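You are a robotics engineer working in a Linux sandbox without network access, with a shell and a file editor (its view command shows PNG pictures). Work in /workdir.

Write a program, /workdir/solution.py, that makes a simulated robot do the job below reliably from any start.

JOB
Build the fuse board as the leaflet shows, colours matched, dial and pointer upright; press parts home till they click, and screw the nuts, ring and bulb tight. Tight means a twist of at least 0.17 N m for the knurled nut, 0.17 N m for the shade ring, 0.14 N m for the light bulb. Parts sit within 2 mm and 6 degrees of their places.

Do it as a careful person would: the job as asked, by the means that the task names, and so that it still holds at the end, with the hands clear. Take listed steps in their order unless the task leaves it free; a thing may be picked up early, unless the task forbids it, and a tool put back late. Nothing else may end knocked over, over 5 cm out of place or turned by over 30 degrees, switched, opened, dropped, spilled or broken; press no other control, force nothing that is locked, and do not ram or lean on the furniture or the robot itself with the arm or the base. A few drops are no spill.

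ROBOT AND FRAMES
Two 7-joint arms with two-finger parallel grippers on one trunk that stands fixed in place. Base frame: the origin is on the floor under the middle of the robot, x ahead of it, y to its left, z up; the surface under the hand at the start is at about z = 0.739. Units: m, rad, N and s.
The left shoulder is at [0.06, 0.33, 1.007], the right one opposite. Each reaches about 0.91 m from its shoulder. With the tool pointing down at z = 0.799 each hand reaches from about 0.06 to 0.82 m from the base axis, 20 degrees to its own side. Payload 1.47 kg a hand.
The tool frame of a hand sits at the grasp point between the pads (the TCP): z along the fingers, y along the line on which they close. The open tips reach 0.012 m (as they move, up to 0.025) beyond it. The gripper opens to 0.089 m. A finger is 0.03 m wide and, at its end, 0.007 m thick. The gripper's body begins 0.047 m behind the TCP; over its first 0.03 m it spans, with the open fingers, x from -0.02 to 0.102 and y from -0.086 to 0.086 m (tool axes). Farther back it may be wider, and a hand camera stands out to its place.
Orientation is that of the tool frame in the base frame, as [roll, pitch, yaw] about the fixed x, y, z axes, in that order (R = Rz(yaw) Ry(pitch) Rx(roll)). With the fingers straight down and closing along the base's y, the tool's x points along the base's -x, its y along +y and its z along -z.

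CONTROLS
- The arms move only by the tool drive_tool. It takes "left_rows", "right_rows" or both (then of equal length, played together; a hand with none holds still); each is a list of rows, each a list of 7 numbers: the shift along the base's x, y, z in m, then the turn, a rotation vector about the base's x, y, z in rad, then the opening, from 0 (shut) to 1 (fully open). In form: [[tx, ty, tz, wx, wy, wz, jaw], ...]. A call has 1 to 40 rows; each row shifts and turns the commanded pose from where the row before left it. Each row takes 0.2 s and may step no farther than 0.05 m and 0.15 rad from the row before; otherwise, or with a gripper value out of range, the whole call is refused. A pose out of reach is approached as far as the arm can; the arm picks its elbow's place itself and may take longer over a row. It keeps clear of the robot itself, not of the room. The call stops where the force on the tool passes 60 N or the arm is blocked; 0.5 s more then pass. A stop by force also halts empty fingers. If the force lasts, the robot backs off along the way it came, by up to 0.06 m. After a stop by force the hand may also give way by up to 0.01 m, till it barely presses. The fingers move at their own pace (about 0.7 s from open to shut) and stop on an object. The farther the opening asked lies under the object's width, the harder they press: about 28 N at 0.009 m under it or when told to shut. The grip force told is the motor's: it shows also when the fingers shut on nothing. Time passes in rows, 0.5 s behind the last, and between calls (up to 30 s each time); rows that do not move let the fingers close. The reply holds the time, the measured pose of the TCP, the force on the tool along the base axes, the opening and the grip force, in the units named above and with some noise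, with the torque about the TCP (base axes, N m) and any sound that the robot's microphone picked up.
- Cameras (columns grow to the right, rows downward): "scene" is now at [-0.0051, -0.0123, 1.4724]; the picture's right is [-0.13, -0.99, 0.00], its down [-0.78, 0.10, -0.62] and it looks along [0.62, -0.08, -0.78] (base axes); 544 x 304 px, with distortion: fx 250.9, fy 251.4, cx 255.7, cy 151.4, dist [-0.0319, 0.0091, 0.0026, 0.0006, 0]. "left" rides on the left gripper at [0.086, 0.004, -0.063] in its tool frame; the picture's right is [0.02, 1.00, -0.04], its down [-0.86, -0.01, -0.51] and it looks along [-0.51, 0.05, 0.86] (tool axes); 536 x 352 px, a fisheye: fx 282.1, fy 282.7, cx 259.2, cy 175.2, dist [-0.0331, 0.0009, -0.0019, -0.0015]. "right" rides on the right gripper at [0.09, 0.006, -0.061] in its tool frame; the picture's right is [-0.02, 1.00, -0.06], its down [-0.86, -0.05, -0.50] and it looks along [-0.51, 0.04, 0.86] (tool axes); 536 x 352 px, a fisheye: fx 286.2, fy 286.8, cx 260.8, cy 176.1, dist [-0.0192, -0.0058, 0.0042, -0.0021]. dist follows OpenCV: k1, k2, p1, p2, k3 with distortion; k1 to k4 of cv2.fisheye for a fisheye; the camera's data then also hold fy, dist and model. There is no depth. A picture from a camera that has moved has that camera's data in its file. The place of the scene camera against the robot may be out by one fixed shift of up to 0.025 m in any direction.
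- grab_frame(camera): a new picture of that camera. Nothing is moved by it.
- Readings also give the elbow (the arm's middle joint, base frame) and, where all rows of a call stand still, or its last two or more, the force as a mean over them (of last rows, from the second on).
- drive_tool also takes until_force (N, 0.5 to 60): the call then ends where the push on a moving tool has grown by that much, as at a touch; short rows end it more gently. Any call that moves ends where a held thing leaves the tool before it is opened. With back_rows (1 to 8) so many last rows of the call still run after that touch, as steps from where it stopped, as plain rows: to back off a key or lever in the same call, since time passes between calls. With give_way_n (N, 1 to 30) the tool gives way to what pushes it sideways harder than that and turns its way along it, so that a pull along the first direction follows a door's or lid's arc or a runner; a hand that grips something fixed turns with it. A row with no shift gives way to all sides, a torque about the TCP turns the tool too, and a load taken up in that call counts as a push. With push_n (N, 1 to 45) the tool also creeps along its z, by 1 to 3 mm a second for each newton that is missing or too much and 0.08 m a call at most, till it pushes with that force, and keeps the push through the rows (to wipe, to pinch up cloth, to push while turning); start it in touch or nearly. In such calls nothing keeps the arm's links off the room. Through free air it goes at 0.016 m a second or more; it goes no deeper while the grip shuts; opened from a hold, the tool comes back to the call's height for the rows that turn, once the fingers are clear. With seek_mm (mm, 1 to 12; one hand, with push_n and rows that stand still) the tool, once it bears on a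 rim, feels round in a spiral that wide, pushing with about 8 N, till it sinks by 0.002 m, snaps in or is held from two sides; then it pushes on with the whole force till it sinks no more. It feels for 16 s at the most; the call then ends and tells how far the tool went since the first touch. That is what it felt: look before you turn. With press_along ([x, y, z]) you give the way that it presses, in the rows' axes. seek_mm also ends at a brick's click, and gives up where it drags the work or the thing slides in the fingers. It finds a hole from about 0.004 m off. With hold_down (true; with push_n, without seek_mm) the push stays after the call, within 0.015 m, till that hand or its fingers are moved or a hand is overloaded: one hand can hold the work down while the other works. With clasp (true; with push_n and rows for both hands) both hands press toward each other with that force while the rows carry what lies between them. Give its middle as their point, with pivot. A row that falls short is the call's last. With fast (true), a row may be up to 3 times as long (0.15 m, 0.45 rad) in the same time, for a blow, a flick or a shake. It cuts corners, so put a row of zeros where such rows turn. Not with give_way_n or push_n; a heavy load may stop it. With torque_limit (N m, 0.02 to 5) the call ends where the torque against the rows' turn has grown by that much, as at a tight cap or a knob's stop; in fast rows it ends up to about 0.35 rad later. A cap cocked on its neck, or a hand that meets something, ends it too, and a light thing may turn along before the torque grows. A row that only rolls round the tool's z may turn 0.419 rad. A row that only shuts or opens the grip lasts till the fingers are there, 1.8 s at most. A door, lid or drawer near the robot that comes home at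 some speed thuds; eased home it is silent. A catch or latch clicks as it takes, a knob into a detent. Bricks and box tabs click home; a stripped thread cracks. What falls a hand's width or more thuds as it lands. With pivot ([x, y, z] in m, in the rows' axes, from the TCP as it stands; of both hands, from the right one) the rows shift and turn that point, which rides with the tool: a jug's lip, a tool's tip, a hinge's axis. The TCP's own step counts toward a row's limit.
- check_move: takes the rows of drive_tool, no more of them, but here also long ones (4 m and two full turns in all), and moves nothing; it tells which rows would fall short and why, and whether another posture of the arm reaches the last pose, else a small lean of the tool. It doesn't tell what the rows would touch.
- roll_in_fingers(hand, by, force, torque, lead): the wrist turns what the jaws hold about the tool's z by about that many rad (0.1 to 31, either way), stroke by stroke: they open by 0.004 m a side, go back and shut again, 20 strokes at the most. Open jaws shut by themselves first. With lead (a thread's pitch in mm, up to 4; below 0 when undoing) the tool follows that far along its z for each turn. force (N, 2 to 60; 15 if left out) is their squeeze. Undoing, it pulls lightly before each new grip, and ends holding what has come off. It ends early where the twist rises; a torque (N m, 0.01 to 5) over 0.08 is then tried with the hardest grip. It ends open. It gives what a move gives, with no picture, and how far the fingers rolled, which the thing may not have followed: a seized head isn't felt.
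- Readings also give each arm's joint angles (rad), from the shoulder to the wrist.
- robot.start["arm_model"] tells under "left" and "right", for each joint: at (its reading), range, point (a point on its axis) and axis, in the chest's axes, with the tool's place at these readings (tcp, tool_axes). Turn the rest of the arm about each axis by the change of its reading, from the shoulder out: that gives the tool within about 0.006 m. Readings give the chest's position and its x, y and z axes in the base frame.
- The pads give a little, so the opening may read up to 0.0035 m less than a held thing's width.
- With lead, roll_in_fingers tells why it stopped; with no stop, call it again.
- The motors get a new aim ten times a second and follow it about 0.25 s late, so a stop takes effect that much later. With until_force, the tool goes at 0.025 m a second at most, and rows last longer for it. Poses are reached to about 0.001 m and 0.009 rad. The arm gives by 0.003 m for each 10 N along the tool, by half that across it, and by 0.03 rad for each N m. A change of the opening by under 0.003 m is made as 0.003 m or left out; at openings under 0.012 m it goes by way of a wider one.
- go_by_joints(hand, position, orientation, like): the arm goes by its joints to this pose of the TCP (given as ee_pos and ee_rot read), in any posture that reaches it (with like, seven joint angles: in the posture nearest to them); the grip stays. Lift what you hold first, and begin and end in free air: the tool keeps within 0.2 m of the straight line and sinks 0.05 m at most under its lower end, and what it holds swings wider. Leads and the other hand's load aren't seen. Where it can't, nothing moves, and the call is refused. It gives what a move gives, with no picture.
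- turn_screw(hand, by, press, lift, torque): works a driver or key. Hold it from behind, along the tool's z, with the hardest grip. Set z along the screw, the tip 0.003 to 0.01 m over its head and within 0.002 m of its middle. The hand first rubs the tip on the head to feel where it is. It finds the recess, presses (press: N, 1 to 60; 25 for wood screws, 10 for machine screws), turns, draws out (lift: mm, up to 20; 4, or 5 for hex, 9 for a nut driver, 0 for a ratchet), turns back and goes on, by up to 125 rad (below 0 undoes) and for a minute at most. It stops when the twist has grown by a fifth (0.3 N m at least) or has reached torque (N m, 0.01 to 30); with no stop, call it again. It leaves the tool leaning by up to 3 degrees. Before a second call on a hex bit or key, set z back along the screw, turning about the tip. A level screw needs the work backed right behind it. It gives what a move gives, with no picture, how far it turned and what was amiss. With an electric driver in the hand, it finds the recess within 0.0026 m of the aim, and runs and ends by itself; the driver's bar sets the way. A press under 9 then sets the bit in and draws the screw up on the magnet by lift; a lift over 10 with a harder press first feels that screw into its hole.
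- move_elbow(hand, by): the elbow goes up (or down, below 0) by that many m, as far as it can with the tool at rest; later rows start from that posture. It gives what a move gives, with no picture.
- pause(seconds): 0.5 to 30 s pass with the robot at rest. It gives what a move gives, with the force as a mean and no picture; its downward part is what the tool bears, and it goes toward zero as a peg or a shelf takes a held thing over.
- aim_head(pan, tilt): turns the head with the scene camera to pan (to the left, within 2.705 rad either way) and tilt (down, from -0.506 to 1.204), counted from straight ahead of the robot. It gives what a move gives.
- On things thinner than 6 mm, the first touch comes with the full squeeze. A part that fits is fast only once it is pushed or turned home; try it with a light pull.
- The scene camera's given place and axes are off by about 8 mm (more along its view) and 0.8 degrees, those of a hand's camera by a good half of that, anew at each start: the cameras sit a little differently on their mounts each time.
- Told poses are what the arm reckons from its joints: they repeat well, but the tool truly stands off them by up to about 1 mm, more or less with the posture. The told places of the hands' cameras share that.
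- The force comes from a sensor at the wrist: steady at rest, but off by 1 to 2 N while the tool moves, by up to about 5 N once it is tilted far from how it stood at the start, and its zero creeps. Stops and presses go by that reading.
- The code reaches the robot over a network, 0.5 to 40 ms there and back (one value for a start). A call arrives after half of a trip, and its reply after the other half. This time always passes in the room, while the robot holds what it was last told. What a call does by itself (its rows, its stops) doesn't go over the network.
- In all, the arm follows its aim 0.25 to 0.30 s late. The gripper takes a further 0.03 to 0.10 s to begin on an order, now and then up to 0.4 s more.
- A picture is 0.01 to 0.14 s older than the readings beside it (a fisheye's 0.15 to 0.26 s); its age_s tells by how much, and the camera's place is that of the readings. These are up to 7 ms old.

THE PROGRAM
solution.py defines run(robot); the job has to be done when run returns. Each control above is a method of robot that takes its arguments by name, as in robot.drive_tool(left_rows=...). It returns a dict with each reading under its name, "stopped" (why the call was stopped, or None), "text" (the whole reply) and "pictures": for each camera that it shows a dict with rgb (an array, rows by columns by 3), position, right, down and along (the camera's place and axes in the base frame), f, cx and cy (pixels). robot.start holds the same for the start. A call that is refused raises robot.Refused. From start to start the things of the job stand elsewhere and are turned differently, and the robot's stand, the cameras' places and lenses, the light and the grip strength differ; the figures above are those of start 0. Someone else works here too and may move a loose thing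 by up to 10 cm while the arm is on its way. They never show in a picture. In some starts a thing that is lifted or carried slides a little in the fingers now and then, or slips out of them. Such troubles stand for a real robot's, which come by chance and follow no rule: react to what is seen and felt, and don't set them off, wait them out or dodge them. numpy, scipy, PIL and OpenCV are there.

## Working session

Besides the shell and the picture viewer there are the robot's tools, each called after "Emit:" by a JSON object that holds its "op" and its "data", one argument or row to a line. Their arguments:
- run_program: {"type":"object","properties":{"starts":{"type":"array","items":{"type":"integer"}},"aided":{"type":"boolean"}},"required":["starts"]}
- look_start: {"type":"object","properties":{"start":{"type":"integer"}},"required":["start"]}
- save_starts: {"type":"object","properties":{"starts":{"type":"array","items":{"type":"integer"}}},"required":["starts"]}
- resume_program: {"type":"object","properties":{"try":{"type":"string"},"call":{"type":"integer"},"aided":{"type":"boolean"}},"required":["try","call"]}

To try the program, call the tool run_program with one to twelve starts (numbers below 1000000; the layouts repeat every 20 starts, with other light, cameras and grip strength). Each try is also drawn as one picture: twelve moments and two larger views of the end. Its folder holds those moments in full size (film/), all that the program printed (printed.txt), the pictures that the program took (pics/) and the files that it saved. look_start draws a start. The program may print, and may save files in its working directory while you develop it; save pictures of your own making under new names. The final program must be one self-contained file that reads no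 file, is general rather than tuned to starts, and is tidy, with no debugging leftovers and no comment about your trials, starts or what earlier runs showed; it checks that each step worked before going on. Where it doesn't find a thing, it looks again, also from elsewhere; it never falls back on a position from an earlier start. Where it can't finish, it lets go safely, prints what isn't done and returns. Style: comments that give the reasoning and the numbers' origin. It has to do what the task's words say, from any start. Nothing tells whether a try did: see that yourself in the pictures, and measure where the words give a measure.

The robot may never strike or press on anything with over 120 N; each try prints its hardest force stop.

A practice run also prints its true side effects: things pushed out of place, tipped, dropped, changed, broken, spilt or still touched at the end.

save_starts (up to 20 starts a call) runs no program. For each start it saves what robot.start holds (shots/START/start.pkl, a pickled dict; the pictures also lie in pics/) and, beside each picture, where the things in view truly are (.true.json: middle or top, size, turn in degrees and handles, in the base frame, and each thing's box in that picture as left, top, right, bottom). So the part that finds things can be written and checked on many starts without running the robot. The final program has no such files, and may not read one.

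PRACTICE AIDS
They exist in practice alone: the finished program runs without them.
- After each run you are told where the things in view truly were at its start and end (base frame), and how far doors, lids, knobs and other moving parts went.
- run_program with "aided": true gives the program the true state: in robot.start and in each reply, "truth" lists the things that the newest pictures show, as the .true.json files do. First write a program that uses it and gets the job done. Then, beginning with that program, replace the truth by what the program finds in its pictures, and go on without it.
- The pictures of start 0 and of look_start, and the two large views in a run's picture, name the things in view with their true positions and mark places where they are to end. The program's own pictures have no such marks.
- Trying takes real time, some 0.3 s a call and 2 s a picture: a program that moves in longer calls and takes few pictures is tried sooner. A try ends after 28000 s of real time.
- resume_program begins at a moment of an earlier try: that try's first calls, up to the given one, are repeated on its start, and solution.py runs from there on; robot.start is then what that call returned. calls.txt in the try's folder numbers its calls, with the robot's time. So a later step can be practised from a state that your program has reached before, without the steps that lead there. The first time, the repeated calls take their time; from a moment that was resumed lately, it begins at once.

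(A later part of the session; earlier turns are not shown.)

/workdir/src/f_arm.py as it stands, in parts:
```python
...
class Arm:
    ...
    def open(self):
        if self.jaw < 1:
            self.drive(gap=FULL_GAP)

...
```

```bash
cd /workdir; cat dev/lg.sh dev/cx.sh; for s in 22 30 23 31; do echo "=== $s"; bash dev/cx.sh 030_start$s 'pop' 14 8 | cut -c1-260; done
```

```text
# lg.sh run_start : the sayings only
grep -v '^$' /workdir/runs/$1/printed.txt | grep -vE '^ *[0-9]+\.[0-9] [lr] |picture [0-9]' | sed 's/^ *//' | cut -c1-210
# cx.sh run pattern before after [nth]
grep -v '^$' /workdir/runs/$1/printed.txt | sed 's/until_force=4/uf/; s/, / /g; s/ real .*//; s/stopped in row \([0-9]*\) ([a-z]* hand):/row\1/; s/d=\[0.0 0.0 0.0\]//; s/^ *//' > /tmp/cx.txt
n=$(grep -nE "$2" /tmp/cx.txt | sed -n "${5:-1}p" | cut -d: -f1); sed -n "$((n-$3)),$((n+$4))p" /tmp/cx.txt | cut -c1-230; echo ---
=== 22
plan 6.44 left lean 53>-38 w63.2 o89.0 False [0.355  0.0249 0.7673] ('red' array([0. 0. 0.]))
905.3 l go_by [572.0 162.5 888.1] F [0.5 0.1 0.1] g88.7 
906.1 l drive  [571.5 162.0 887.8] F [0.6 0.0 0.1] g88.7 
picture 75
confirm fuse carrier 0.40 [0.93 0.34 0.44] rivals [('0.60' 102) ('0.53' 76) ('0.52' 90)] moved [-7.3 14.7] TRUE-est(tool) [ 6.1  0.4 -3.7] tilt 132 yaw -45.0/135
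plan 6.39 left lean 15>8 w39.1 o89.0 False [0.3574 0.0364 0.7722] ('red' array([0. 0. 0.]))
909.5 l go_by [593.7 153.9 892.4] F [0.1 -0.2 0.5] g88.7 
910.2 l drive  [593.7 153.7 892.8] F [0.3 0.1 0.2] g88.7 
picture 76
confirm fuse carrier 0.50 [0.99 0.44 0.55] rivals [('0.53' 179) ('0.53' 76) ('0.53' 102)] moved [-0.4  0.7] TRUE-est(tool) [ 2.2  0.5 -6.9] tilt 132 yaw -45.0/135
plan 6.56 left lean 39>38 w39.1 o89.0 False [0.3638 0.0503 0.7744] ('red' array([0. 0. 0.]))
913.0 l drive d=[7.9 11.5 1.5] [601.8 164.9 893.5] F [0.0 -0.3 0.1] g88.7 
915.9 l drive uf d=[-0.2 0.3 -59.2] [601.8 164.9 834.2] F [0.2 0.0 0.1] g88.7 
918.5 l drive uf d=[-0.2 0.3 -19.9] [602.1 164.8 814.2] F [0.2 0.0 0.1] g88.7 
920.3 l drive  [603.8 168.9 819.0] F [0.7 5.7 8.7] g34.4  heard: pop
922.4 l drive  [603.5 170.7 820.1] F [0.1 0.2 -0.1] g88.7  heard: snap
fuse carrier: the grip is askew; trying again
923.8 l drive d=[0.0 0.0 78.3] [601.6 165.3 893.2] F [0.3 0.0 -0.3] g88.7 
924.5 l drive d=[0.0 0.0 5.2] [601.5 165.4 897.5] F [0.3 0.1 -0.2] g88.7 
@ call 658
===== fuse carrier
plan 6.89 left lean 39>38 w39.1 o89.0 False [0.3638 0.0503 0.7744] ('red' array([0. 0. 0.]))
926.4 l go_by [601.4 165.2 894.5] F [0.3 -0.1 -0.3] g88.7 
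---
=== 30
2028.6 r drive d=[-0.4 -0.6 -0.1] [674.1 -70.2 852.1] F [0.3 0.0 0.2] g52.8 
2029.4 r drive d=[-0.5 0.5 0.4] [672.7 -70.1 852.1] F [0.2 0.2 0.2] g52.8 
2031.0 r drive  [672.7 -70.1 852.1] F [0.3 0.2 0.3] g44.9 
2031.8 r drive  [672.7 -70.1 852.1] F [0.3 0.2 0.2] g42.0 
2033.3 r drive  [672.6 -69.9 852.3] F [0.2 0.3 0.1] g41.1 
2034.1 r drive pivot=[0.0013788216142682774 -0.0007911416601817517 -0.0]  [672.6 -69.9 852.3] F [0.2 0.1 0.1] g41.1 
2034.9 r drive pivot=[0.0013788216142682774 -0.0007911416601817517 -0.0]  [672.6 -69.8 852.3] F [0.1 0.1 0.1] g41.1 
2035.7 r drive pivot=[0.0013788216142682774 -0.0008911416601817546 -0.0]  [672.7 -69.8 852.3] F [-2.5 -0.4 0.7] g41.1 
2036.5 r drive pivot=[0.0012788216142682884 -0.0008911416601817546 -0.0]  [672.8 -69.8 852.3] F [-3.1 -0.9 0.6] g41.1 
2037.3 r drive pivot=[0.0011788216142682995 -0.0008911416601817546 -0.0]  [672.7 -69.8 852.3] F [-0.3 0.0 0.1] g41.1 
2038.1 r drive pivot=[0.0012788216142682884 -0.0008911416601817546 -0.0]  [672.8 -69.7 852.3] F [-3.3 -1.0 1.2] g41.1 
2038.9 r drive pivot=[0.0011788216142682995 -0.0009911416601817574 -0.0]  [672.7 -69.9 852.3] F [-0.3 0.1 0.0] g41.1 
2039.7 r drive pivot=[0.0012788216142682884 -0.0007911416601817517 -0.0]  [672.8 -69.7 852.3] F [-2.5 -0.6 0.7] g41.1 
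2040.5 r drive pivot=[0.0011788216142682995 -0.0009911416601817574 -0.0]  [672.8 -69.7 852.3] F [-0.4 0.1 0.1] g41.1 
2041.4 r drive pivot=[0.0011788216142682995 -0.0009911416601817574 -0.0]  [673.6 -69.8 852.2] F [0.0 -0.1 0.4] g41.1  heard: pop
2042.2 r drive pivot=[0.00037882161426827654 -0.0008911416601817546 -0.0]  [673.5 -69.8 852.2] F [-0.1 0.3 0.1] g41.1 
2043.0 r drive pivot=[0.00047882161426826553 -0.0008911416601817546 -0.0]  [673.5 -69.8 852.1] F [0.2 0.4 0.1] g41.1 
2043.8 r drive pivot=[0.00047882161426826553 -0.0008911416601817546 -0.0]  [673.5 -69.8 852.1] F [0.3 0.3 0.2] g41.1 
2044.6 r drive pivot=[0.00047882161426826553 -0.0008911416601817546 -0.0]  [673.5 -69.7 852.1] F [0.4 0.1 -0.1] g41.1 
2045.4 r drive pivot=[0.00047882161426826553 -0.0009911416601817574 -0.0]  [673.4 -69.5 852.1] F [0.3 -0.1 0.0] g41.1 
2046.2 r drive pivot=[0.0005788216142682545 -0.0011911416601817493 -0.0]  [673.4 -69.4 852.1] F [0.4 0.3 0.1] g41.1 
2047.0 r drive pivot=[0.0005788216142682545 -0.0012911416601817521 -0.0]  [673.5 -69.5 852.1] F [0.3 0.1 0.1] g41.1 
2047.8 r drive pivot=[0.00047882161426826553 -0.0011911416601817493 -0.0]  [673.5 -69.5 852.1] F [0.1 0.1 -0.1] g41.1 
---
=== 23
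1987.8 r drive d=[-11.7 -1.1 0.2] [627.2 -51.4 862.8] F [0.5 0.6 -1.6] g58.1 
1988.6 r drive d=[0.7 -0.4 -0.2] [628.7 -51.9 862.8] F [0.3 0.4 -1.2] g58.1 
1989.4 r drive d=[-0.8 0.1 -0.2] [627.4 -51.6 863.1] F [0.7 0.3 -1.5] g58.1 
1990.1 r drive d=[0.5 -0.2 -0.5] [627.2 -51.8 861.8] F [0.8 0.7 -1.6] g58.1 
1991.9 r drive  [628.4 -51.6 861.6] F [0.6 0.4 -1.6] g50.2 
1993.2 r drive  [628.4 -51.5 861.6] F [0.5 0.6 -1.7] g46.9 
1994.7 r drive  [628.5 -51.6 861.8] F [0.6 0.2 -1.5] g45.9 
1995.5 r drive pivot=[-0.0004005530218131881 -0.000664131058140234 -0.0]  [628.5 -51.7 861.8] F [0.6 0.3 -1.6] g45.9 
1996.3 r drive pivot=[-0.0004005530218131881 -0.0005641310581402312 -0.0]  [628.5 -51.7 861.8] F [0.6 0.4 -1.5] g45.9 
1997.0 r drive pivot=[-0.0004005530218131881 -0.0005641310581402312 -0.0]  [628.5 -51.7 861.8] F [0.6 0.6 -1.4] g45.9 
1997.8 r drive pivot=[-0.0004005530218131881 -0.0005641310581402312 -0.0]  [628.5 -51.7 861.8] F [0.6 0.6 -1.5] g45.9 
1998.6 r drive pivot=[-0.0004005530218131881 -0.0005641310581402312 -0.0]  [628.5 -51.7 861.8] F [0.7 0.7 -1.2] g45.9 
1999.4 r drive pivot=[-0.0004005530218131881 -0.0005641310581402312 -0.0]  [628.5 -51.8 861.8] F [0.8 0.5 -1.4] g45.9 
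2000.1 r drive pivot=[-0.0004005530218131881 -0.00046413105814023525 -0.0]  [628.5 -51.8 861.7] F [0.7 0.5 -1.4] g45.9 
2000.9 r drive pivot=[-0.0004005530218131881 -0.00046413105814023525 -0.0]  [628.4 -51.8 861.7] F [0.4 0.8 -1.1] g45.9  heard: pop
2001.7 r drive pivot=[-0.0003005530218131991 -0.00046413105814023525 -0.0]  [628.6 -51.8 861.7] F [1.1 0.5 -1.4] g45.9 
2002.5 r drive pivot=[-0.0005005530218132881 -0.00046413105814023525 -0.0]  [628.6 -51.7 861.7] F [0.9 0.2 -1.6] g45.9 
2003.2 r drive pivot=[-0.0005005530218132881 -0.0005641310581402312 -0.0]  [628.6 -51.8 861.7] F [0.7 0.2 -1.3] g45.9 
2004.2 r drive  [628.6 -51.9 861.7] F [0.6 0.4 -1.5] g58.7  heard: snap
twists [0.01 0.01 0.02 0.01 0.02 0.01 0.01 0.   0.01 0.01 0.01]
2005.6 r drive d=[0.0 0.0 76.4] [627.7 -52.2 937.8] F [0.1 0.4 -1.9] g58.7 
2006.5 r drive  [628.6 -52.1 938.6] F [0.6 0.7 -1.5] g88.8 
2007.3 r drive  [628.6 -52.1 938.6] F [0.7 0.8 -1.4] g88.8 
---
=== 31
2146.8 r drive d=[-21.3 -5.6 0.0] [722.3 -51.7 863.8] F [2.3 -1.0 -0.3] g58.0 
stroke 5 at -5.8 N 2.4 drag 2.5
2147.6 r drive d=[1.0 -3.9 0.0] [722.3 -54.0 863.7] F [-0.5 0.7 -0.3] g57.5 
2148.8 r drive d=[2.5 -9.1 -0.3] [725.2 -64.0 863.1] F [-0.7 0.8 -0.3] g57.5 
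2149.6 r drive d=[0.3 -1.0 0.0] [725.4 -64.4 862.9] F [-0.8 1.5 -0.2] g58.0 
2150.4 r drive d=[0.3 -1.0 0.0] [725.4 -64.6 862.8] F [-0.3 2.5 -0.5] g58.0 
2152.2 r drive d=[21.3 5.6 0.0] [745.5 -59.5 863.3] F [-3.2 2.7 -0.1] g58.4 
stroke 6 at 7.7 N 2.6 drag 1.9
2153.0 r drive d=[-1.0 3.9 -0.0] [745.4 -56.8 863.1] F [-0.5 0.6 -0.1] g57.5 
2153.8 r drive d=[-11.3 1.3 0.3] [734.4 -55.0 862.9] F [-0.6 0.5 -0.2] g57.5 
2154.7 r drive d=[-0.3 -0.5 0.5] [733.7 -56.0 863.4] F [-0.5 0.8 -0.3] g57.5 
2155.5 r drive d=[0.4 0.5 0.0] [733.7 -55.7 863.6] F [-0.5 0.7 -0.1] g57.5 
2157.1 r drive  [734.3 -54.8 864.2] F [-0.6 0.7 -0.1] g49.7 
2158.5 r drive  [734.3 -54.9 864.2] F [-0.4 0.4 0.0] g46.0 
2160.0 r drive  [734.1 -54.8 864.4] F [-0.6 0.5 -0.4] g45.3  heard: pop
2160.8 r drive pivot=[0.0024402455718736116 -9.260038348120336e-05 -0.0]  [734.1 -54.8 864.4] F [-0.6 0.4 -0.2] g45.3 
2161.6 r drive pivot=[0.0024402455718736116 -9.260038348120336e-05 -0.0]  [734.2 -54.8 864.4] F [-0.5 0.3 -0.1] g45.3 
2162.5 r drive pivot=[0.0023402455718736226 -9.260038348120336e-05 -0.0]  [734.2 -54.8 864.4] F [-0.8 0.5 -0.3] g45.3 
2163.3 r drive pivot=[0.0023402455718736226 -9.260038348120336e-05 -0.0]  [734.2 -54.8 864.4] F [-0.6 0.4 -0.2] g45.3 
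2164.1 r drive pivot=[0.0023402455718736226 -9.260038348120336e-05 -0.0]  [734.2 -54.9 864.4] F [-0.7 0.5 -0.1] g45.3 
2164.9 r drive pivot=[0.0023402455718736226 7.399616518792562e-06 -0.0]  [734.1 -54.9 864.4] F [-0.2 0.4 0.2] g45.3 
2165.7 r drive pivot=[0.0024402455718736116 7.399616518792562e-06 -0.0]  [734.1 -54.9 864.4] F [-0.9 0.7 0.2] g45.3 
2166.5 r drive pivot=[0.0024402455718736116 7.399616518792562e-06 -0.0]  [734.2 -54.6 864.4] F [-0.4 0.1 -0.4] g45.3 
---
```

```bash
cd /workdir; for s in 22 30 23 31 24 26 27 32; do echo "=== $s"; bash dev/lg.sh 030_start$s | awk '/===== light bulb/{f=1} f' | grep -E 'stroke|twists|PRESS|insert left|fastened|trying|^ *0\.|^ *-?0\.' | cut -c1-250 | head -32; done
```

```text
=== 22
insert left 11.8 of 19.1
stroke 0 at 11.1 N 0.2 drag 0.1
stroke 1 at -11.4 N 0.3 drag 0.1
stroke 2 at 10.1 N 0.7 drag 0.2
stroke 3 at -14.5 N 0.6 drag 0.4
stroke 4 at 9.8 N 0.4 drag 0.1
stroke 5 at -14.2 N 0.7 drag 0.5
stroke 6 at 11.9 N 0.8 drag 0.4
stroke 7 at -14.9 N 1.0 drag 0.8
stroke 8 at 12.5 N 0.9 drag 0.5
stroke 9 at -13.8 N 0.7 drag -0.0
stroke 10 at 12.4 N 1.2 drag 0.5
stroke 11 at -14.0 N 0.8 drag 0.4
stroke 12 at 11.7 N 0.7 drag -0.0
stroke 13 at -13.9 N 1.0 drag 0.7
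stroke 14 at 10.9 N 0.7 drag 0.2
twists [0.   0.01 0.01 0.   0.   0.   0.   0.   0.01 0.01 0.01]
PRESS light bulb lean 0 touch 9.6 end 8.5 -1
PRESS light bulb lean 0 touch 8.4 end 8.6 -1
PRESS light bulb lean 0 touch 8.5 end 8.5 -1
light bulb: it did not go home; trying again
=== 30
insert left 11.0 of 17.5
stroke 0 at 5.7 N 2.9 drag 1.2
stroke 1 at -7.5 N 2.5 drag 0.9
stroke 2 at 5.6 N 2.9 drag 1.4
stroke 3 at -7.5 N 2.7 drag 1.3
stroke 4 at 5.3 N 2.7 drag 1.2
stroke 5 at -7.5 N 2.6 drag 1.4
stroke 6 at 5.7 N 3.5 drag 1.0
stroke 7 at -7.2 N 2.1 drag 1.3
stroke 8 at 5.5 N 2.1 drag 1.1
stroke 9 at -7.0 N 2.4 drag 0.9
stroke 10 at 5.7 N 2.7 drag 1.4
stroke 11 at -7.3 N 2.9 drag 1.3
stroke 12 at 5.4 N 2.6 drag 1.6
stroke 13 at -7.0 N 2.2 drag 1.2
twists [ 0.09  0.11  0.12  0.13  0.13  0.13  0.13  0.15  0.15 -0.01  0.01  0.    0.    0.    0.01  0.01  0.    0.    0.    0.    0.    0.01  0.    0.   -0.01  0.   -0.01 -0.01  0.    0.    0.    0.    0.
-0.01  0.01  0.    0.    0.    0.    0.    0.   -0.01  0.    0.02  0.03  0.01  0.02  0.    0.01  0.    0.    0.    0.01  0.    0.    0.   -0.01  0.01  0.02]
PRESS light bulb lean 0 touch 0.6 end 0.7 -1
PRESS light bulb lean 0 touch 0.5 end 0.6 -1
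PRESS light bulb lean 0 touch 0.5 end 0.8 -1
light bulb: it did not go home; trying again
=== 23
insert left 11.6 of 19.7
stroke 0 at 5.4 N 1.0 drag 0.5
stroke 1 at -6.9 N 3.0 drag 0.6
stroke 2 at 6.0 N 2.1 drag 0.2
stroke 3 at -6.9 N 2.9 drag 1.2
stroke 4 at 5.9 N 2.5 drag 0.9
stroke 5 at -6.8 N 2.1 drag 0.9
stroke 6 at 5.9 N 1.8 drag 0.6
stroke 7 at -6.8 N 2.9 drag 1.3
stroke 8 at 5.8 N 2.7 drag 0.7
stroke 9 at -7.0 N 1.6 drag 0.5
stroke 10 at 5.8 N 2.6 drag 1.0
stroke 11 at -6.9 N 2.6 drag 0.8
stroke 12 at 6.0 N 2.1 drag 0.7
stroke 13 at -6.9 N 2.2 drag 1.3
stroke 14 at 5.5 N 1.6 drag 0.9
twists [0.01 0.01 0.02 0.01 0.02 0.01 0.01 0.   0.01 0.01 0.01]
PRESS light bulb lean 0 touch 0.6 end 0.6 0
stroke 0 at 7.6 N 2.6 drag 1.5
stroke 1 at -5.8 N 1.9 drag 1.1
stroke 2 at 7.8 N 2.8 drag 1.4
stroke 3 at -5.8 N 2.8 drag 1.3
stroke 4 at 7.6 N 2.0 drag 0.9
stroke 5 at -5.6 N 2.3 drag 1.4
stroke 6 at 7.5 N 2.6 drag 1.1
twists [0.12 0.12 0.11 0.12 0.13 0.13 0.13 0.14 0.11 0.14 0.13 0.14 0.12 0.11 0.31 0.28]
PRESS light bulb lean 0 touch 0.2 end 0.2 0
fastened light bulb None
=== 31
insert left 11.9 of 19.3
stroke 0 at 6.3 N 2.0 drag 0.6
stroke 1 at -6.9 N 2.5 drag 0.8
stroke 2 at 6.5 N 3.0 drag 0.6
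stroke 3 at -7.2 N 2.2 drag 0.8
stroke 4 at 6.0 N 0.6 drag 0.4
stroke 5 at -7.3 N 2.4 drag 0.3
stroke 6 at 6.5 N 2.4 drag 1.1
stroke 7 at -6.9 N 1.2 drag 0.2
stroke 8 at 6.3 N 2.5 drag 1.1
stroke 9 at -6.9 N 2.6 drag 0.5
stroke 10 at 6.0 N 1.4 drag 0.6
stroke 11 at -7.0 N 2.3 drag 0.8
stroke 12 at 6.2 N 1.8 drag 0.3
stroke 13 at -6.4 N 0.7 drag 0.5
stroke 14 at 5.8 N 1.1 drag 0.7
twists [0.03 0.03 0.04 0.03 0.02 0.01 0.02 0.02 0.03 0.02 0.04]
PRESS light bulb lean 16 touch 1.0 end 1.0 0
stroke 0 at 8.0 N 2.4 drag 2.1
stroke 1 at -5.7 N 1.9 drag 2.3
stroke 2 at 8.1 N 2.1 drag 1.5
stroke 3 at -5.9 N 2.6 drag 2.2
stroke 4 at 7.9 N 2.0 drag 2.1
stroke 5 at -5.8 N 2.4 drag 2.5
stroke 6 at 7.7 N 2.6 drag 1.9
twists [0.01 0.01 0.01 0.01 0.01 0.01 0.   0.   0.   0.   0.01]
PRESS light bulb lean 16 touch 0.5 end 0.5 0
stroke 0 at 8.3 N 2.8 drag 2.5
stroke 1 at -6.4 N 2.0 drag 1.8
stroke 2 at 8.0 N 2.2 drag 2.1
stroke 3 at -6.1 N 2.2 drag 2.0
stroke 4 at 7.9 N 2.3 drag 2.4
=== 24
insert left 12.2 of 19.3
stroke 0 at 6.2 N 2.8 drag 1.3
stroke 1 at -7.7 N 2.9 drag -0.3
stroke 2 at 6.1 N 2.8 drag 1.1
stroke 3 at -7.5 N 2.5 drag 0.6
stroke 4 at 6.1 N 2.9 drag 1.3
stroke 5 at -7.4 N 2.1 drag -0.0
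stroke 6 at 6.3 N 2.7 drag 1.1
stroke 7 at -7.5 N 3.3 drag 0.2
stroke 8 at 5.9 N 2.0 drag 1.1
stroke 9 at -7.5 N 2.8 drag 0.5
stroke 10 at 6.1 N 2.2 drag 1.3
stroke 11 at -7.7 N 3.1 drag 0.6
stroke 12 at 5.3 N 1.5 drag 2.0
twists [0.07 0.08 0.09 0.1  0.11 0.11 0.12 0.12 0.11 0.12 0.12 0.51 0.44]
PRESS light bulb lean 0 touch 0.1 end 0.1 0
fastened light bulb None
=== 26
insert left 11.4 of 17.9
stroke 0 at 5.7 N 2.2 drag 0.9
stroke 1 at -7.8 N 2.2 drag 0.9
stroke 2 at 5.6 N 2.9 drag 0.6
stroke 3 at -7.7 N 2.3 drag 0.6
stroke 4 at 6.1 N 2.0 drag 1.0
stroke 5 at -7.6 N 2.7 drag 0.5
stroke 6 at 5.9 N 3.4 drag 0.7
stroke 7 at -7.9 N 2.6 drag 1.0
stroke 8 at 5.9 N 3.0 drag 0.7
stroke 9 at -7.3 N 1.7 drag 0.4
stroke 10 at 5.8 N 1.3 drag 1.2
stroke 11 at -7.6 N 2.2 drag 0.2
stroke 12 at 5.7 N 2.7 drag 3.0
twists [0.05 0.07 0.07 0.07 0.09 0.09 0.12 0.1  0.1  0.09 0.12 0.11 0.14 0.51 0.55]
PRESS light bulb lean 16 touch -0.5 end -0.5 0
fastened light bulb None
=== 27
insert left 13.1 of 20.4
stroke 0 at 6.4 N 2.8 drag 1.3
stroke 1 at -7.2 N 2.9 drag 0.6
stroke 2 at 6.6 N 2.2 drag 1.8
stroke 3 at -6.9 N 1.3 drag 0.5
stroke 4 at 6.2 N 2.5 drag 1.3
stroke 5 at -7.1 N 2.1 drag 0.6
stroke 6 at 6.6 N 2.6 drag 1.5
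stroke 7 at -6.9 N 3.6 drag 1.0
stroke 8 at 6.1 N 0.8 drag 0.8
stroke 9 at -7.2 N 3.1 drag 1.2
stroke 10 at 6.3 N 3.2 drag 1.0
stroke 11 at -7.3 N 3.1 drag 1.0
stroke 12 at 6.6 N 2.4 drag 1.8
stroke 13 at -7.0 N 3.3 drag 1.2
stroke 14 at 6.3 N 2.5 drag 2.5
twists [0.08 0.09 0.1  0.12 0.13 0.13 0.13 0.12 0.14 0.15 0.15 0.16 0.16 0.16 0.17 0.17 0.18 0.19 0.18 0.18 0.18 0.18 0.16 0.18 0.16 0.18 0.46 0.47]
PRESS light bulb lean 0 touch 1.2 end 1.2 0
fastened light bulb None
=== 32
light bulb: it has slid in the fingers; trying again
insert left 14.0 of 17.9
stroke 0 at 7.6 N 2.6 drag 0.5
stroke 1 at -5.9 N 2.7 drag 1.5
stroke 2 at 8.0 N 2.5 drag 0.4
stroke 3 at -5.9 N 3.0 drag 0.4
stroke 4 at 7.7 N 2.8 drag 0.9
stroke 5 at -5.8 N 2.7 drag 0.8
stroke 6 at 7.9 N 3.2 drag 0.8
stroke 7 at -5.5 N 2.1 drag 0.6
stroke 8 at 7.8 N 2.7 drag 1.2
stroke 9 at -5.7 N 2.6 drag 0.9
stroke 10 at 7.8 N 2.0 drag 2.3
twists [0.11 0.12 0.11 0.13 0.13 0.12 0.13 0.14 0.13 0.15 0.14 0.16 0.15 0.15 0.14 0.15 0.14 0.15 0.29 0.27]
PRESS light bulb lean 16 touch 0.2 end 0.2 0
fastened light bulb None
```

```bash
cd /workdir; bash dev/cx.sh 030_start22 'pop' 26 6 2| cut -c1-200 | sed 's/pivot=\[[^]]*\]//'
```

```text
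2850.5 r drive uf d=[0.2 0.1 -19.8] [709.7 -341.2 775.0] F [0.3 -0.8 -0.7] g56.9 
2852.0 r drive  [709.8 -341.2 775.3] F [0.3 -0.9 -0.5] g44.5 
2852.7 r drive  [709.8 -341.2 775.3] F [0.1 -0.8 -0.6] g44.5 
picture 210
in hand [0.94 0.79 0.69 0.21 0.14] px 2.5 
2854.1 r drive d=[0.0 0.0 80.0] [709.8 -341.2 855.0] F [0.3 -0.8 -1.6] g44.5 
2857.8 r go_by [666.0 -61.6 934.0] F [0.2 -1.1 -1.1] g44.5 
2858.5 r drive  [666.1 -60.8 934.0] F [0.1 -1.2 -1.3] g44.5 
picture 211
in hand [0.98 0.83 0.28 0.32 0.2 ] px 0.6 
board moved [-0.7 -1.7] 0.46 agree 0.77
2859.8 r drive d=[-0.0 -1.3 -48.9] [666.0 -61.9 885.9] F [0.5 -0.9 -0.7] g44.5 
2860.6 r drive d=[0.1 -0.2 -0.8] [665.8 -62.1 884.1] F [0.3 -1.1 -1.1] g44.5 
2861.3 r drive d=[0.3 0.0 1.0] [666.0 -61.9 885.6] F [0.1 -1.2 -1.2] g44.5 
2862.3 r drive uf d=[0.1 -0.2 -8.5] [666.3 -63.0 877.4] F [0.2 -1.1 -1.1] g44.5 
2864.1 r drive uf d=[-0.2 0.9 -11.3] [665.7 -61.6 870.5] F [-0.4 -1.0 -0.3] g44.5 row6 FORCE
2865.0 r drive d=[-1.7 -0.7 -4.1] [664.3 -61.5 865.9] F [1.1 1.1 -0.8] g44.5 
worked from 4.4 to -0.2
insert left 11.8 of 19.1
2866.2 r drive  [665.0 -62.8 866.2] F [0.2 -1.3 -0.8] g51.1 
2867.5 r drive d=[0.0 0.0 71.7] [665.0 -62.8 938.0] F [0.2 -1.3 -0.9] g51.1 
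2868.4 r drive  [664.9 -62.8 938.0] F [0.1 -1.3 -1.0] g88.7 
2869.2 r drive  [665.0 -62.8 937.9] F [0.1 -1.4 -1.2] g88.7 
picture 212
board moved [0.8 1. ] -0.56 agree 0.80
seated 
2872.8 r go_by [674.1 -71.8 913.0] F [0.3 -1.1 -0.9] g88.7  heard: pop
2873.5 r drive d=[0.7 0.1 -0.3] [675.2 -71.9 912.5] F [0.2 -0.8 -0.7] g56.9 
2874.3 r drive d=[-0.4 0.2 0.2] [675.0 -72.0 912.4] F [0.1 -0.7 -0.7] g56.9 
2875.0 r drive d=[-0.2 0.3 0.3] [675.3 -70.8 912.6] F [0.4 -0.8 -0.7] g56.9 
2877.3 r drive uf d=[-0.5 -0.9 -41.9] [674.1 -72.0 870.2] F [0.1 -0.7 -0.7] g56.9 
2878.7 r drive uf d=[0.7 0.3 -7.5] [674.8 -71.5 863.6] F [0.2 -0.8 -0.9] g56.9 
2880.0 r drive  [674.8 -71.5 863.5] F [0.3 -0.8 -0.7] g56.9 
---
```

```bash
cd /workdir; ls runs | tail -40 | tr '\n' ' '; cat dev/raw.py; cat dev/dev_log.py; cat dev/only.py; ls dev
```

```text
011_start5 011_start9 012_start5 013_start5 014_start0 015_start0 016_start13 017_start0 017_start13 017_start2 017_start5 017_start6 017_start9 018_start11 018_start13 018_start19 018_start2 018_start5 018_start9 019_start13 020_start13 021_start13 022_start13 023_start13 024_start13 025_start13 026_start13 027_start13 028_start2 029_start13 030_start21 030_start22 030_start23 030_start24 030_start26 030_start27 030_start28 030_start30 030_start31 030_start32 import numpy as np
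PLAIN = ('clock', 'left_', 'right_', 'chest', 'head pan', 'left joints', 'right joints', 'stops so far', 'stopped', 'hardest press')
class H:
    def __init__(s,robot,side,jaw): s.r,s.side,s.jaw,s.loud,s.n=robot,side,jaw,True,0; s.show('start',robot.start)
    def show(s,tag,rep):
        s.rep=rep; n=s.side; s.p=np.array(rep[n+'_ee_pos'])*1000; s.F=np.array(rep[n+'_ft_force']); s.T=np.array(rep[n+'_torque']); s.text=rep.get('text','')
        heard=' '.join(l for l in s.text.split('\n') if l.startswith('heard')); s.n+=heard.count('snap')-heard.count('pop')
        if s.loud or heard: print('%.1f'%rep['clock'],tag,s.p.round(1).tolist(),'F',rep[n+'_ft_force'],'T',rep[n+'_torque'],'g%.1f'%(rep[n+'_finger_gap']*1000),(rep.get('stopped') or '')[-40:],*[l for l in s.text.split('\n') if not l.startswith(PLAIN)],flush=True)
        return rep
    def d(s,x=0,y=0,z=0,wz=0,gap=None,n=1,wx=0,wy=0,**k):
        if gap is not None: s.jaw=gap/89
        return s.show('d%s%s'%([round(float(v),2) for v in (x,y,z,wz)],k or ''),s.r.drive_tool(**{s.side+'_rows':[[float(v) for v in (x/1000/n,y/1000/n,z/1000/n,wx/n,wy/n,wz/n,s.jaw)]]*n},**k))
    def to(s,p,**k):
        for _ in range(2): v=np.array(p)-s.p; s.d(*v,n=int(np.linalg.norm(v)/20)+1,**k)
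    def now(s,tag): l,s.loud=s.loud,True; n=s.n; s.show(tag,s.rep); s.loud=l; s.n=n
    def roll(s,**k):
        s.show('roll%s'%k,s.r.roll_in_fingers(hand=s.side,**k)); s.jaw=s.rep[s.side+'_finger_gap']/.089; return s.rep


import pickle, time, os
np.set_printoptions(precision=4, suppress=True, linewidth=200)
PLAIN = ('clock', 'left_', 'right_', 'chest', 'head pan', 'left joints', 'right joints', 'stops so far', 'stopped in row', 'hardest press')
T0 = time.time()
NPIC = [0]
def say(*a):
    print('   ', *a, flush=True)
SCENE = []
def log_call(arm, rep, control, k):
    arm.reply = rep
    extra = [l for l in rep['text'].split('\n') if not l.startswith(PLAIN)]
    opts = {a: b for a, b in k.items() if a not in ('left_rows', 'right_rows', 'hand', 'position', 'orientation', 'like')}
    rows = k.get(arm.side + '_rows')
    if rows: opts['d'] = (np.array(rows)[:, :3].sum(0) / MM).round(1).tolist()
    if 'like' in k and np.abs(arm.joints - k['like']).max() > 0.1: opts['DQ'] = (arm.joints - k['like']).round(2).tolist()
    stop = (rep['stopped'] or '').split(';')[0].replace('the force on the tool changed by as much as was asked', 'FORCE')
    print('%6.1f' % rep['clock'], arm.side[0], control[:5], *['%s=%s' % o for o in opts.items()], (arm.tool[:3, 3] / MM).round(1).tolist(), 'F', rep[arm.side + '_ft_force'],
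          'g%.1f' % (arm.gap / MM), stop, *extra, flush=True)
def log_picture(arm, reply):
    with open('log.pkl', 'ab') as f:
        pickle.dump((arm.side, reply, arm.reply, arm.camera_error), f)
    say('picture', NPIC[0], 'real %.0f cpu %.0f' % (time.time() - T0, time.process_time())); NPIC[0] += 1
    arm.truth = reply.get('truth', [])
    TRUTH[:] = arm.truth
TRUTH = []
def check(view, kind, T):
    p = apply(T, kind.shape.middle)
    c = [t for t in TRUTH if kind.name in t['name']]
    if not c: return ''
    t = min(c, key=lambda t: np.linalg.norm(p - t['centre']))
    d = (t['centre'] - p)
    return 'TRUE-est(tool) %s tilt %s yaw %s/%.0f' % ((d @ view.tool[:3, :3] / MM).round(1), t['tilt'], t['yaw'], np.arctan2(T[1, 0], T[0, 0]) / DEG)
import zlib, glob
ONLY = ()
class Recorder:
    def __init__(s, robot): s.robot, s.start, s.Refused, s.clock, s.n = robot, robot.start, robot.Refused, robot.start['clock'], 0
    def put(s, *item):
        with open('tape.pkl', 'ab') as f: pickle.dump(item, f)
    def __getattr__(s, control):
        def call(**k):
            s.n += 1
            try: rep = getattr(s.robot, control)(**k)
            except s.Refused as e:
                s.put(control, k, str(e)); raise
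            s.clock = rep.get('clock', s.clock)
            s.put(control, k, NPIC[0] if control == 'grab_frame' else {a: b for a, b in rep.items() if a not in ('pictures', 'truth')})
            return rep
        return call
ARM_KEYS = 'jaw clicks camera_error parked camera tool joints gap force torque stopped'.split()
def state_of(job):
    s, b = job.scene, job.bench
    return dict(clear=zlib.compress(b.clear.tobytes()), bench={k: getattr(b, k) for k in ('top', 'wall', 'wood')}, panel=s.finder.panel,
                scene={k: v for k, v in vars(s).items() if k not in ('bench', 'finder', 'arms', 'parts', 'seats', 'doubts', 'built', 'kinds', 'done')},
                seats=[(t.step.name, t.pose, t.colour) for t in s.seats], doubts=[(k.name, p) for k, p in s.doubts],
                parts=[dict(vars(p), kind=p.kind.name) for p in s.parts], arms=[{k: getattr(a, k) for k in ARM_KEYS} for a in s.arms],
                job={k: v for k, v in vars(job).items() if k not in ('scene', 'bench')}, chance=CHANCE.bit_generator.state)
def job_of(d, robot, start):
    real, robot.start = robot.start, start
    s = Scene(robot); robot.start = real; b = s.bench; job = Job(s)
    b.clear = np.frombuffer(zlib.decompress(d['clear']), 'f4').reshape(MAP_SIZE).copy(); vars(b).update(d['bench']); s.finder.panel = d['panel']
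    vars(s).update(d['scene']); vars(job).update(d['job']); CHANCE.bit_generator.state = d['chance']
    s.kinds, s.built = make_kinds(s.scale), draw_board().scaled(s.scale)
    for t in [Seat(step, place, s.scale) for step in STEPS for place in step.places]:
        m = [c for n, T, c in d['seats'] if n == t.step.name and np.allclose(T[:2], t.pose[:2], atol=2e-3)]
        if m: t.colour = m[0]; s.seats.append(t)
        elif not ONLY or t.step.name in ONLY: s.built.join(s.kinds[t.step.name].shape, t.pose); s.done.append(t)
    s.doubts = [(s.kinds[n], p) for n, p in d['doubts']]
    for p in d['parts']:
        s.parts.append(Part(s.kinds[p['kind']], p['tints'], p['pose'])); vars(s.parts[-1]).update(p, kind=s.kinds[p['kind']])
    for a, v in zip(s.arms, d['arms']): vars(a).update(v)
    s.furnish()
    return job
_advance = Job.advance
def advance(job, step):
    r = job.scene.arms[0].robot
    if isinstance(r, Recorder): r.put('state', (r.n, r.clock, step.name), state_of(job))
    say('@ call', r.n)
    return _advance(job, step)
Job.advance = advance
def readlog(path):
    out = []
    with open(path, 'rb') as f:
        while True:
            try: out.append(pickle.load(f))
            except (EOFError, pickle.UnpicklingError): return out
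def resumed(robot):
    for path in sorted(glob.glob('/workdir/runs/*/tape.pkl'))[::-1]:
        for item in readlog(path):
            if item[0] == 'state' and abs(item[1][1] - robot.start['clock']) < 2 and all(
                    np.allclose(a['tool'][:3, 3], robot.start[n + '_ee_pos'], atol=1e-3) for n, a in zip(SHOULDER, item[2]['arms'])):
                job = job_of(item[2], robot, pickle.load(open('/workdir/shots/0/start.pkl', 'rb'))); SCENE.append(job.scene)
                try: job.build(); print('The fuse board is built.')
                except Trouble as e: print('Stopped:', e)
                return
    print('NO STATE')
_run = run
def run(robot):
    import traceback
    try:
        (resumed if robot.start['clock'] > 0 else _run)(Recorder(robot))
        sc = SCENE[0]; v = sc.overlook(sc.board[:3, 3], 0.25); say('FINAL picture', NPIC[0] - 1)
        for t in TRUTH:
            b = [t for t in TRUTH if t['name'] == 'fuse board'][0]
            B = pose((*b['centre'][:2], b['foot_top_z'][0])) @ turn(b['yaw'] * DEG * Z)
            say('END', t['name'], (apply(inverse(B), t['centre']) / MM / sc.scale).round(1), 'yaw', (t['yaw'] - b['yaw'] + 180) % 360 - 180, 'tilt', t['tilt'])
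    except Exception: print(traceback.format_exc())
    print('\n' * 2500)

ONLY = (HOLDER, RING, BULB)
_build = Job.build
def _only(self):
    self.scene.seats = [s for s in self.scene.seats if s.step.name in ONLY]
    _build(self)
Job.build = _only
STEPS = STEPS[-3:] + STEPS[:-3]
base.py
build.py
cache.py
crop.py
cx.sh
dev_log.py
ed.py
fake.py
inhand.py
inv.py
invall.sh
lg.sh
load.py
measure.py
o.sh
only.py
pics.py
plan_all.py
plan_test.py
prep.py
presses.py
raw.py
replay.py
seats.py
show.py
sum.py
x1.py
x2.py
x_lib.py
```

```bash
cd /workdir; for r in 019_start13 020_start13 021_start13 022_start13 023_start13 024_start13 025_start13 026_start13 027_start13 028_start2 029_start13; do echo "== $r $(wc -l < runs/$r/calls.txt) $(head -3 runs/$r/printed.txt | cut -c1-150 | tr '\n' '|')"; grep -c -E 'pop' runs/$r/printed.txt; done; head -5 runs/029_start13/calls.txt; tail -3 runs/029_start13/calls.txt; grep -n '@ call' runs/018_start13/printed.txt runs/018_start2/printed.txt runs/028_start2/printed.txt runs/029_start13/printed.txt
```

```text
== 019_start13 215 332.0 start [558.5, 203.5, 862.2] yaw -0.03 F [-0.4, -0.1, 0.9] T [0.0, -0.03, -0.02] g54.5/0 |333.5 d[0.0, 0.0, 0.0, 0.0] [558.3, 203.8, 862.1] yaw -0.03 F [-0.5, 2.2, 1.3] T [0.09, 0.07, -0.02] g42.0/28 |334.7 d[0.0, 0.0, -0.23, -0.4] [558.9, 204.1, 862.0] yaw -0.43 F [-0.3, 2.7, 1.0] T [0.05, 0.02, 0.01] g42.0/27 |
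2
== 020_start13 239 332.0 start [558.5, 203.5, 862.2] yaw -0.03 F [-0.4, -0.1, 0.9] T [0.0, -0.03, -0.02] g54.5/0 |332.7 d[0.0, 1.5, 0.0, 0.0] [558.6, 204.8, 862.2] yaw -0.03 F [-0.1, -0.2, 0.9] T [0.03, 0.02, -0.02] g54.5/0 |334.3 d[0.0, 0.0, 0.0, 0.0] [558.8, 204.3, 862.8] yaw -0.03 F [0.3, -2.9, 0.8] T [0.07, -0.17, -0.01] g42.0/28 |
1
== 021_start13 279 332.0 start [558.5, 203.5, 862.2] yaw -0.03 F [-0.4, -0.1, 0.9] T [0.0, -0.03, -0.02] g54.5/0 |[1.367, 0.756, -1.318, 1.96, 0.826, 1.119, 2.066]|g [558.1, 203.3, 862.7] F [-0.1, 0.1, 0.1] M [-0.01, -0.04, -0.01] g44.5|
1
== 022_start13 212 332.0 start [558.5, 203.5, 862.2] F [-0.4, -0.1, 0.9] T [0.0, -0.03, -0.02] g54.5 |0 trial 0|335.0 d[0.0, 0.0, 0.0, 0.0] [559.5, 203.5, 862.7] F [0.5, 0.0, 0.9] T [0.02, -0.02, -0.03] g42.0  heard: pop|
1
== 023_start13 199 332.0 start [558.5, 203.5, 862.2] F [-0.4, -0.1, 0.9] T [0.0, -0.03, -0.02] g54.5 |0 touch [559.4, 203.0, 890.9] F [0.0, 0.1, 0.0] M [-0.02, 0.01, 0.02]|0 down [559.3, 203.0, 890.5] F [1.3, 0.4, 2.2] M [-0.07, 0.14, 0.02]|
1
== 024_start13 332 332.0 start [558.5, 203.5, 862.2] F [-0.4, -0.1, 0.9] T [0.0, -0.03, -0.02] g54.5 |0 still 0.8 s [3.141, 0.0, -0.028]|0   0.0 0.0 0.0 0.0 0.0 0.0 0.0 0.0 0.0 0.0 0.0 0.0 0.0 0.0|
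0
== 025_start13 200 332.0 start [558.5, 203.5, 862.2] F [-0.4, -0.1, 0.9] T [0.0, -0.03, -0.02] g54.5 |0 side [559.2, 208.1, 862.4] F [-0.1, 0.0, -0.1] M [-0.01, -0.01, 0.0]|0 side [559.2, 209.2, 862.5] F [-0.1, -0.1, 0.0] M [0.02, -0.01, -0.01]|
1
== 026_start13 264 332.0 start [558.5, 203.5, 862.2] F [-0.4, -0.1, 0.9] T [0.0, -0.03, -0.02] g54.5 |0 give x 0.8 s [-0.007, 0.007, 0.004, -0.009, 0.005, 0.004, -0.005]|0   0.0 0.0 0.0 1.1 1.0 1.0 1.0 1.0 2.0 2.0 2.0 2.0|
0
== 027_start13 382 332.0 start [558.5, 203.5, 862.2] F [-0.4, -0.1, 0.9] T [0.0, -0.03, -0.02] g54.5 |0 top 890.4|0 [569.7, 198.4, 858.8] [-0.6, 2.3, 0.1] [-1.3, 3.4, 0.4] [-1.1, 3.2, -1.2]|
0
== 028_start2 97 107.7 start [724.0, -33.1, 844.3] F [0.3, 0.2, 0.6] T [0.0, 0.02, 0.0] g0.0 row's line, as far along as the tool got|109.1 d[-4.78, -2.1, -12.0, 0.0] [721.5, -33.5, 843.6] F [1.0, 0.9, 11.6] T [0.03, 0.1, -0.02] g0.0 |110.5 d[-4.43, -1.75, -12.0, 0.0] [720.9, -33.4, 843.4] F [3.5, 1.6, 21.6] T [0.13, 0.13, -0.02] g0.0 |
0
== 029_start13 394     @ call 0|    ===== shade ring|    plan 0.52 left lean 0>0 w40.5 o52.5 True [0.5598 0.2033 0.8096] None|
0
1 3.2 s go_by_joints
2 7.1 s go_by_joints
3 7.9 s drive_tool
4 7.9 s grab_frame
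5 9.4 s go_by_joints
392 485.4 s go_by_joints
393 486.2 s drive_tool
394 486.3 s grab_frame
runs/018_start13/printed.txt:66:    @ call 42
runs/018_start13/printed.txt:115:    @ call 78
runs/018_start13/printed.txt:136:    @ call 93
runs/018_start13/printed.txt:190:    @ call 132
runs/018_start13/printed.txt:212:    @ call 148
runs/018_start13/printed.txt:387:    @ call 295
runs/018_start13/printed.txt:416:    @ call 316
runs/018_start13/printed.txt:445:    @ call 337
runs/018_start13/printed.txt:476:    @ call 360
runs/018_start13/printed.txt:550:    @ call 420
runs/018_start13/printed.txt:578:    @ call 440
runs/018_start13/printed.txt:607:    @ call 461
runs/018_start13/printed.txt:621:    @ call 469
runs/018_start13/printed.txt:650:    @ call 490
runs/018_start13/printed.txt:725:    @ call 551
runs/018_start13/printed.txt:755:    @ call 573
runs/018_start13/printed.txt:773:    @ call 585
runs/018_start13/printed.txt:804:    @ call 608
runs/018_start13/printed.txt:832:    @ call 628
runs/018_start13/printed.txt:905:    @ call 687
runs/018_start2/printed.txt:66:    @ call 42
runs/018_start2/printed.txt:161:    @ call 115
runs/018_start2/printed.txt:182:    @ call 130
runs/018_start2/printed.txt:254:    @ call 184
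runs/018_start2/printed.txt:291:    @ call 212
runs/018_start2/printed.txt:317:    @ call 231
runs/018_start2/printed.txt:372:    @ call 271
runs/018_start2/printed.txt:376:    @ call 272
runs/018_start2/printed.txt:379:    @ call 272
runs/018_start2/printed.txt:382:    @ call 272
runs/018_start2/printed.txt:385:    @ call 272
runs/018_start2/printed.txt:435:    @ call 312
runs/018_start2/printed.txt:438:    @ call 312
runs/018_start2/printed.txt:441:    @ call 312
runs/018_start2/printed.txt:444:    @ call 312
runs/018_start2/printed.txt:447:    @ call 312
runs/018_start2/printed.txt:497:    @ call 352
runs/018_start2/printed.txt:500:    @ call 352
runs/018_start2/printed.txt:503:    @ call 352
runs/018_start2/printed.txt:506:    @ call 352
runs/018_start2/printed.txt:509:    @ call 352
runs/018_start2/printed.txt:560:    @ call 393
runs/029_start13/printed.txt:1:    @ call 0
runs/029_start13/printed.txt:195:    @ call 162
runs/029_start13/printed.txt:217:    @ call 178
```

```bash
cd /workdir; cat > t.py <<'E'
import pickle,sys,numpy as np
def readlog(path):
    out=[]
    with open(path,'rb') as f:
        while True:
            try: out.append(pickle.load(f))
            except (EOFError,pickle.UnpicklingError): return out
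for run,a,b in (('030_start30',2030,2043),('030_start23',1992,2005),('030_start31',2157,2171)):
    print(run)
    for it in readlog(f'runs/{run}/tape.pkl'):
        if it[0]=='drive_tool' and isinstance(it[2],dict) and a<it[2]['clock']<b:
            r=it[2]; print(r['clock'],np.round(r['right_ee_pos'],4),np.round(r['right_ee_rot'],4),r['right_ft_force'],r['right_torque'],r['right_finger_gap'],r['right_grasp_force'],[l for l in r['text'].split('\n') if l.startswith('heard')])
E
python3 t.py
```

```text
030_start30
2031.0 [ 0.6727 -0.0701  0.8521] [-3.14e+00 -3.00e-03  3.41e-01] [0.3, 0.2, 0.3] [-0.02, 0.07, -0.07] 0.0449 0.1 []
2031.8 [ 0.6727 -0.0701  0.8521] [-3.14e+00 -3.00e-03  3.41e-01] [0.3, 0.2, 0.2] [-0.02, 0.07, -0.07] 0.042 0.1 []
2033.3 [ 0.6726 -0.0699  0.8523] [-3.141e+00 -3.000e-03  3.410e-01] [0.2, 0.3, 0.1] [-0.03, 0.06, -0.07] 0.0411 27.6 []
2034.1 [ 0.6726 -0.0699  0.8523] [-3.142e+00 -3.000e-03  3.110e-01] [0.2, 0.1, 0.1] [-0.02, 0.05, 0.02] 0.0411 27.2 []
2034.9 [ 0.6726 -0.0698  0.8523] [-3.141e+00 -3.000e-03  2.830e-01] [0.1, 0.1, 0.1] [0.0, 0.07, 0.04] 0.0411 27.9 []
2035.7 [ 0.6727 -0.0698  0.8523] [ 3.142e+00 -2.000e-03  2.510e-01] [-2.5, -0.4, 0.7] [-0.04, 0.08, 0.05] 0.0411 27.6 []
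2036.5 [ 0.6728 -0.0698  0.8523] [-3.142  0.     0.241] [-3.1, -0.9, 0.6] [-0.01, 0.08, 0.06] 0.0411 27.7 []
2037.3 [ 0.6727 -0.0698  0.8523] [-3.141  0.     0.227] [-0.3, 0.0, 0.1] [0.01, 0.05, 0.06] 0.0411 27.5 []
2038.1 [ 0.6728 -0.0697  0.8523] [3.141e+00 2.000e-03 2.180e-01] [-3.3, -1.0, 1.2] [-0.01, 0.08, 0.06] 0.0411 28.3 []
2038.9 [ 0.6727 -0.0699  0.8523] [-3.139  0.     0.204] [-0.3, 0.1, 0.0] [-0.2, 0.0, 0.06] 0.0411 27.9 []
2039.7 [ 0.6728 -0.0697  0.8523] [-3.141e+00  2.000e-03  1.900e-01] [-2.5, -0.6, 0.7] [-0.08, 0.07, 0.08] 0.0411 27.5 []
2040.5 [ 0.6728 -0.0697  0.8523] [3.141e+00 2.000e-03 1.780e-01] [-0.4, 0.1, 0.1] [-0.05, 0.02, 0.08] 0.0411 27.8 []
2041.4 [ 0.6736 -0.0698  0.8522] [-3.138e+00  3.000e-03  1.620e-01] [0.0, -0.1, 0.4] [-0.05, 0.04, -0.08] 0.0411 28.4 ['heard: pop']
2042.2 [ 0.6735 -0.0698  0.8522] [-3.138  0.004  0.136] [-0.1, 0.3, 0.1] [-0.02, 0.04, -0.06] 0.0411 27.7 []
030_start23
1993.2 [ 0.6284 -0.0515  0.8616] [3.138e+00 3.000e-03 3.530e-01] [0.5, 0.6, -1.7] [-0.09, 0.07, 0.0] 0.0469 0.2 []
1994.7 [ 0.6285 -0.0516  0.8618] [3.14e+00 3.00e-03 3.53e-01] [0.6, 0.2, -1.5] [-0.04, 0.09, -0.01] 0.0459 28.2 []
1995.5 [ 0.6285 -0.0517  0.8618] [3.14e+00 3.00e-03 3.26e-01] [0.6, 0.3, -1.6] [-0.06, 0.1, 0.01] 0.0459 27.3 []
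1996.3 [ 0.6285 -0.0517  0.8618] [3.14  0.004 0.297] [0.6, 0.4, -1.5] [-0.06, 0.1, 0.01] 0.0459 27.6 []
1997.0 [ 0.6285 -0.0517  0.8618] [3.138 0.004 0.262] [0.6, 0.6, -1.4] [-0.07, 0.1, 0.02] 0.0459 28.1 []
1997.8 [ 0.6285 -0.0517  0.8618] [3.138 0.004 0.235] [0.6, 0.6, -1.5] [-0.08, 0.1, 0.01] 0.0459 27.6 []
1998.6 [ 0.6285 -0.0517  0.8618] [3.138e+00 2.000e-03 2.020e-01] [0.7, 0.7, -1.2] [-0.12, 0.11, 0.02] 0.0459 27.4 []
1999.4 [ 0.6285 -0.0518  0.8618] [3.138e+00 2.000e-03 1.770e-01] [0.8, 0.5, -1.4] [-0.08, 0.13, 0.01] 0.0459 27.8 []
2000.1 [ 0.6285 -0.0518  0.8617] [3.138e+00 2.000e-03 1.470e-01] [0.7, 0.5, -1.4] [-0.09, 0.11, 0.01] 0.0459 27.4 []
2000.9 [ 0.6284 -0.0518  0.8617] [3.14e+00 2.00e-03 1.12e-01] [0.4, 0.8, -1.1] [-0.09, 0.07, 0.0] 0.0459 27.8 ['heard: pop']
2001.7 [ 0.6286 -0.0518  0.8617] [3.14e+00 1.00e-03 8.50e-02] [1.1, 0.5, -1.4] [-0.09, 0.08, 0.01] 0.0459 27.8 []
2002.5 [ 0.6286 -0.0517  0.8617] [3.138e+00 2.000e-03 5.600e-02] [0.9, 0.2, -1.6] [-0.06, 0.1, 0.01] 0.0459 27.2 []
2003.2 [ 0.6286 -0.0518  0.8617] [3.138e+00 1.000e-03 2.600e-02] [0.7, 0.2, -1.3] [-0.07, 0.12, 0.01] 0.0459 27.6 []
2004.2 [ 0.6286 -0.0519  0.8617] [-3.137  0.004  0.026] [0.6, 0.4, -1.5] [-0.07, 0.08, 0.01] 0.0587 0.1 ['heard: snap']
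030_start31
2157.1 [ 0.7343 -0.0548  0.8642] [ 3.131 -0.138  0.26 ] [-0.6, 0.7, -0.1] [-0.08, -0.11, -0.03] 0.0497 0.0 []
2158.5 [ 0.7343 -0.0549  0.8642] [ 3.131 -0.138  0.26 ] [-0.4, 0.4, 0.0] [-0.09, -0.09, -0.02] 0.046 0.8 []
2160.0 [ 0.7341 -0.0548  0.8644] [ 3.133 -0.138  0.258] [-0.6, 0.5, -0.4] [-0.11, -0.14, -0.03] 0.0453 27.8 ['heard: pop']
2160.8 [ 0.7341 -0.0548  0.8644] [ 3.131 -0.138  0.234] [-0.6, 0.4, -0.2] [-0.07, -0.09, -0.02] 0.0453 27.2 []
2161.6 [ 0.7342 -0.0548  0.8644] [ 3.131 -0.138  0.204] [-0.5, 0.3, -0.1] [-0.09, -0.09, -0.02] 0.0453 28.1 []
2162.5 [ 0.7342 -0.0548  0.8644] [ 3.131 -0.138  0.166] [-0.8, 0.5, -0.3] [-0.11, -0.13, -0.02] 0.0453 27.1 []
2163.3 [ 0.7342 -0.0548  0.8644] [ 3.131 -0.138  0.14 ] [-0.6, 0.4, -0.2] [-0.07, -0.08, -0.02] 0.0453 27.7 []
2164.1 [ 0.7342 -0.0549  0.8644] [ 3.131 -0.138  0.11 ] [-0.7, 0.5, -0.1] [-0.09, -0.11, -0.02] 0.0453 27.4 []
2164.9 [ 0.7341 -0.0549  0.8644] [ 3.131 -0.138  0.08 ] [-0.2, 0.4, 0.2] [-0.08, -0.05, -0.02] 0.0453 27.1 []
2165.7 [ 0.7341 -0.0549  0.8644] [ 3.131 -0.138  0.052] [-0.9, 0.7, 0.2] [-0.08, -0.16, -0.03] 0.0453 27.4 []
2166.5 [ 0.7342 -0.0546  0.8644] [ 3.131 -0.138  0.017] [-0.4, 0.1, -0.4] [-0.11, -0.14, -0.03] 0.0453 27.9 []
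2167.3 [ 0.7342 -0.0547  0.8644] [ 3.133 -0.138 -0.01 ] [-0.6, 0.5, 0.0] [-0.12, -0.08, -0.03] 0.0453 27.6 []
2168.1 [ 0.7343 -0.0546  0.8644] [ 3.133 -0.138 -0.039] [-0.2, 0.4, 0.1] [-0.08, -0.08, -0.03] 0.0453 27.3 []
2168.9 [ 0.7341 -0.0545  0.8644] [ 3.133 -0.138 -0.069] [-0.4, 0.5, -0.1] [-0.09, -0.07, -0.02] 0.0453 27.8 []
2169.9 [ 0.7342 -0.0544  0.8644] [ 3.133 -0.138 -0.069] [-0.5, 0.8, -0.2] [-0.1, -0.1, -0.02] 0.058 0.0 ['heard: snap']
```

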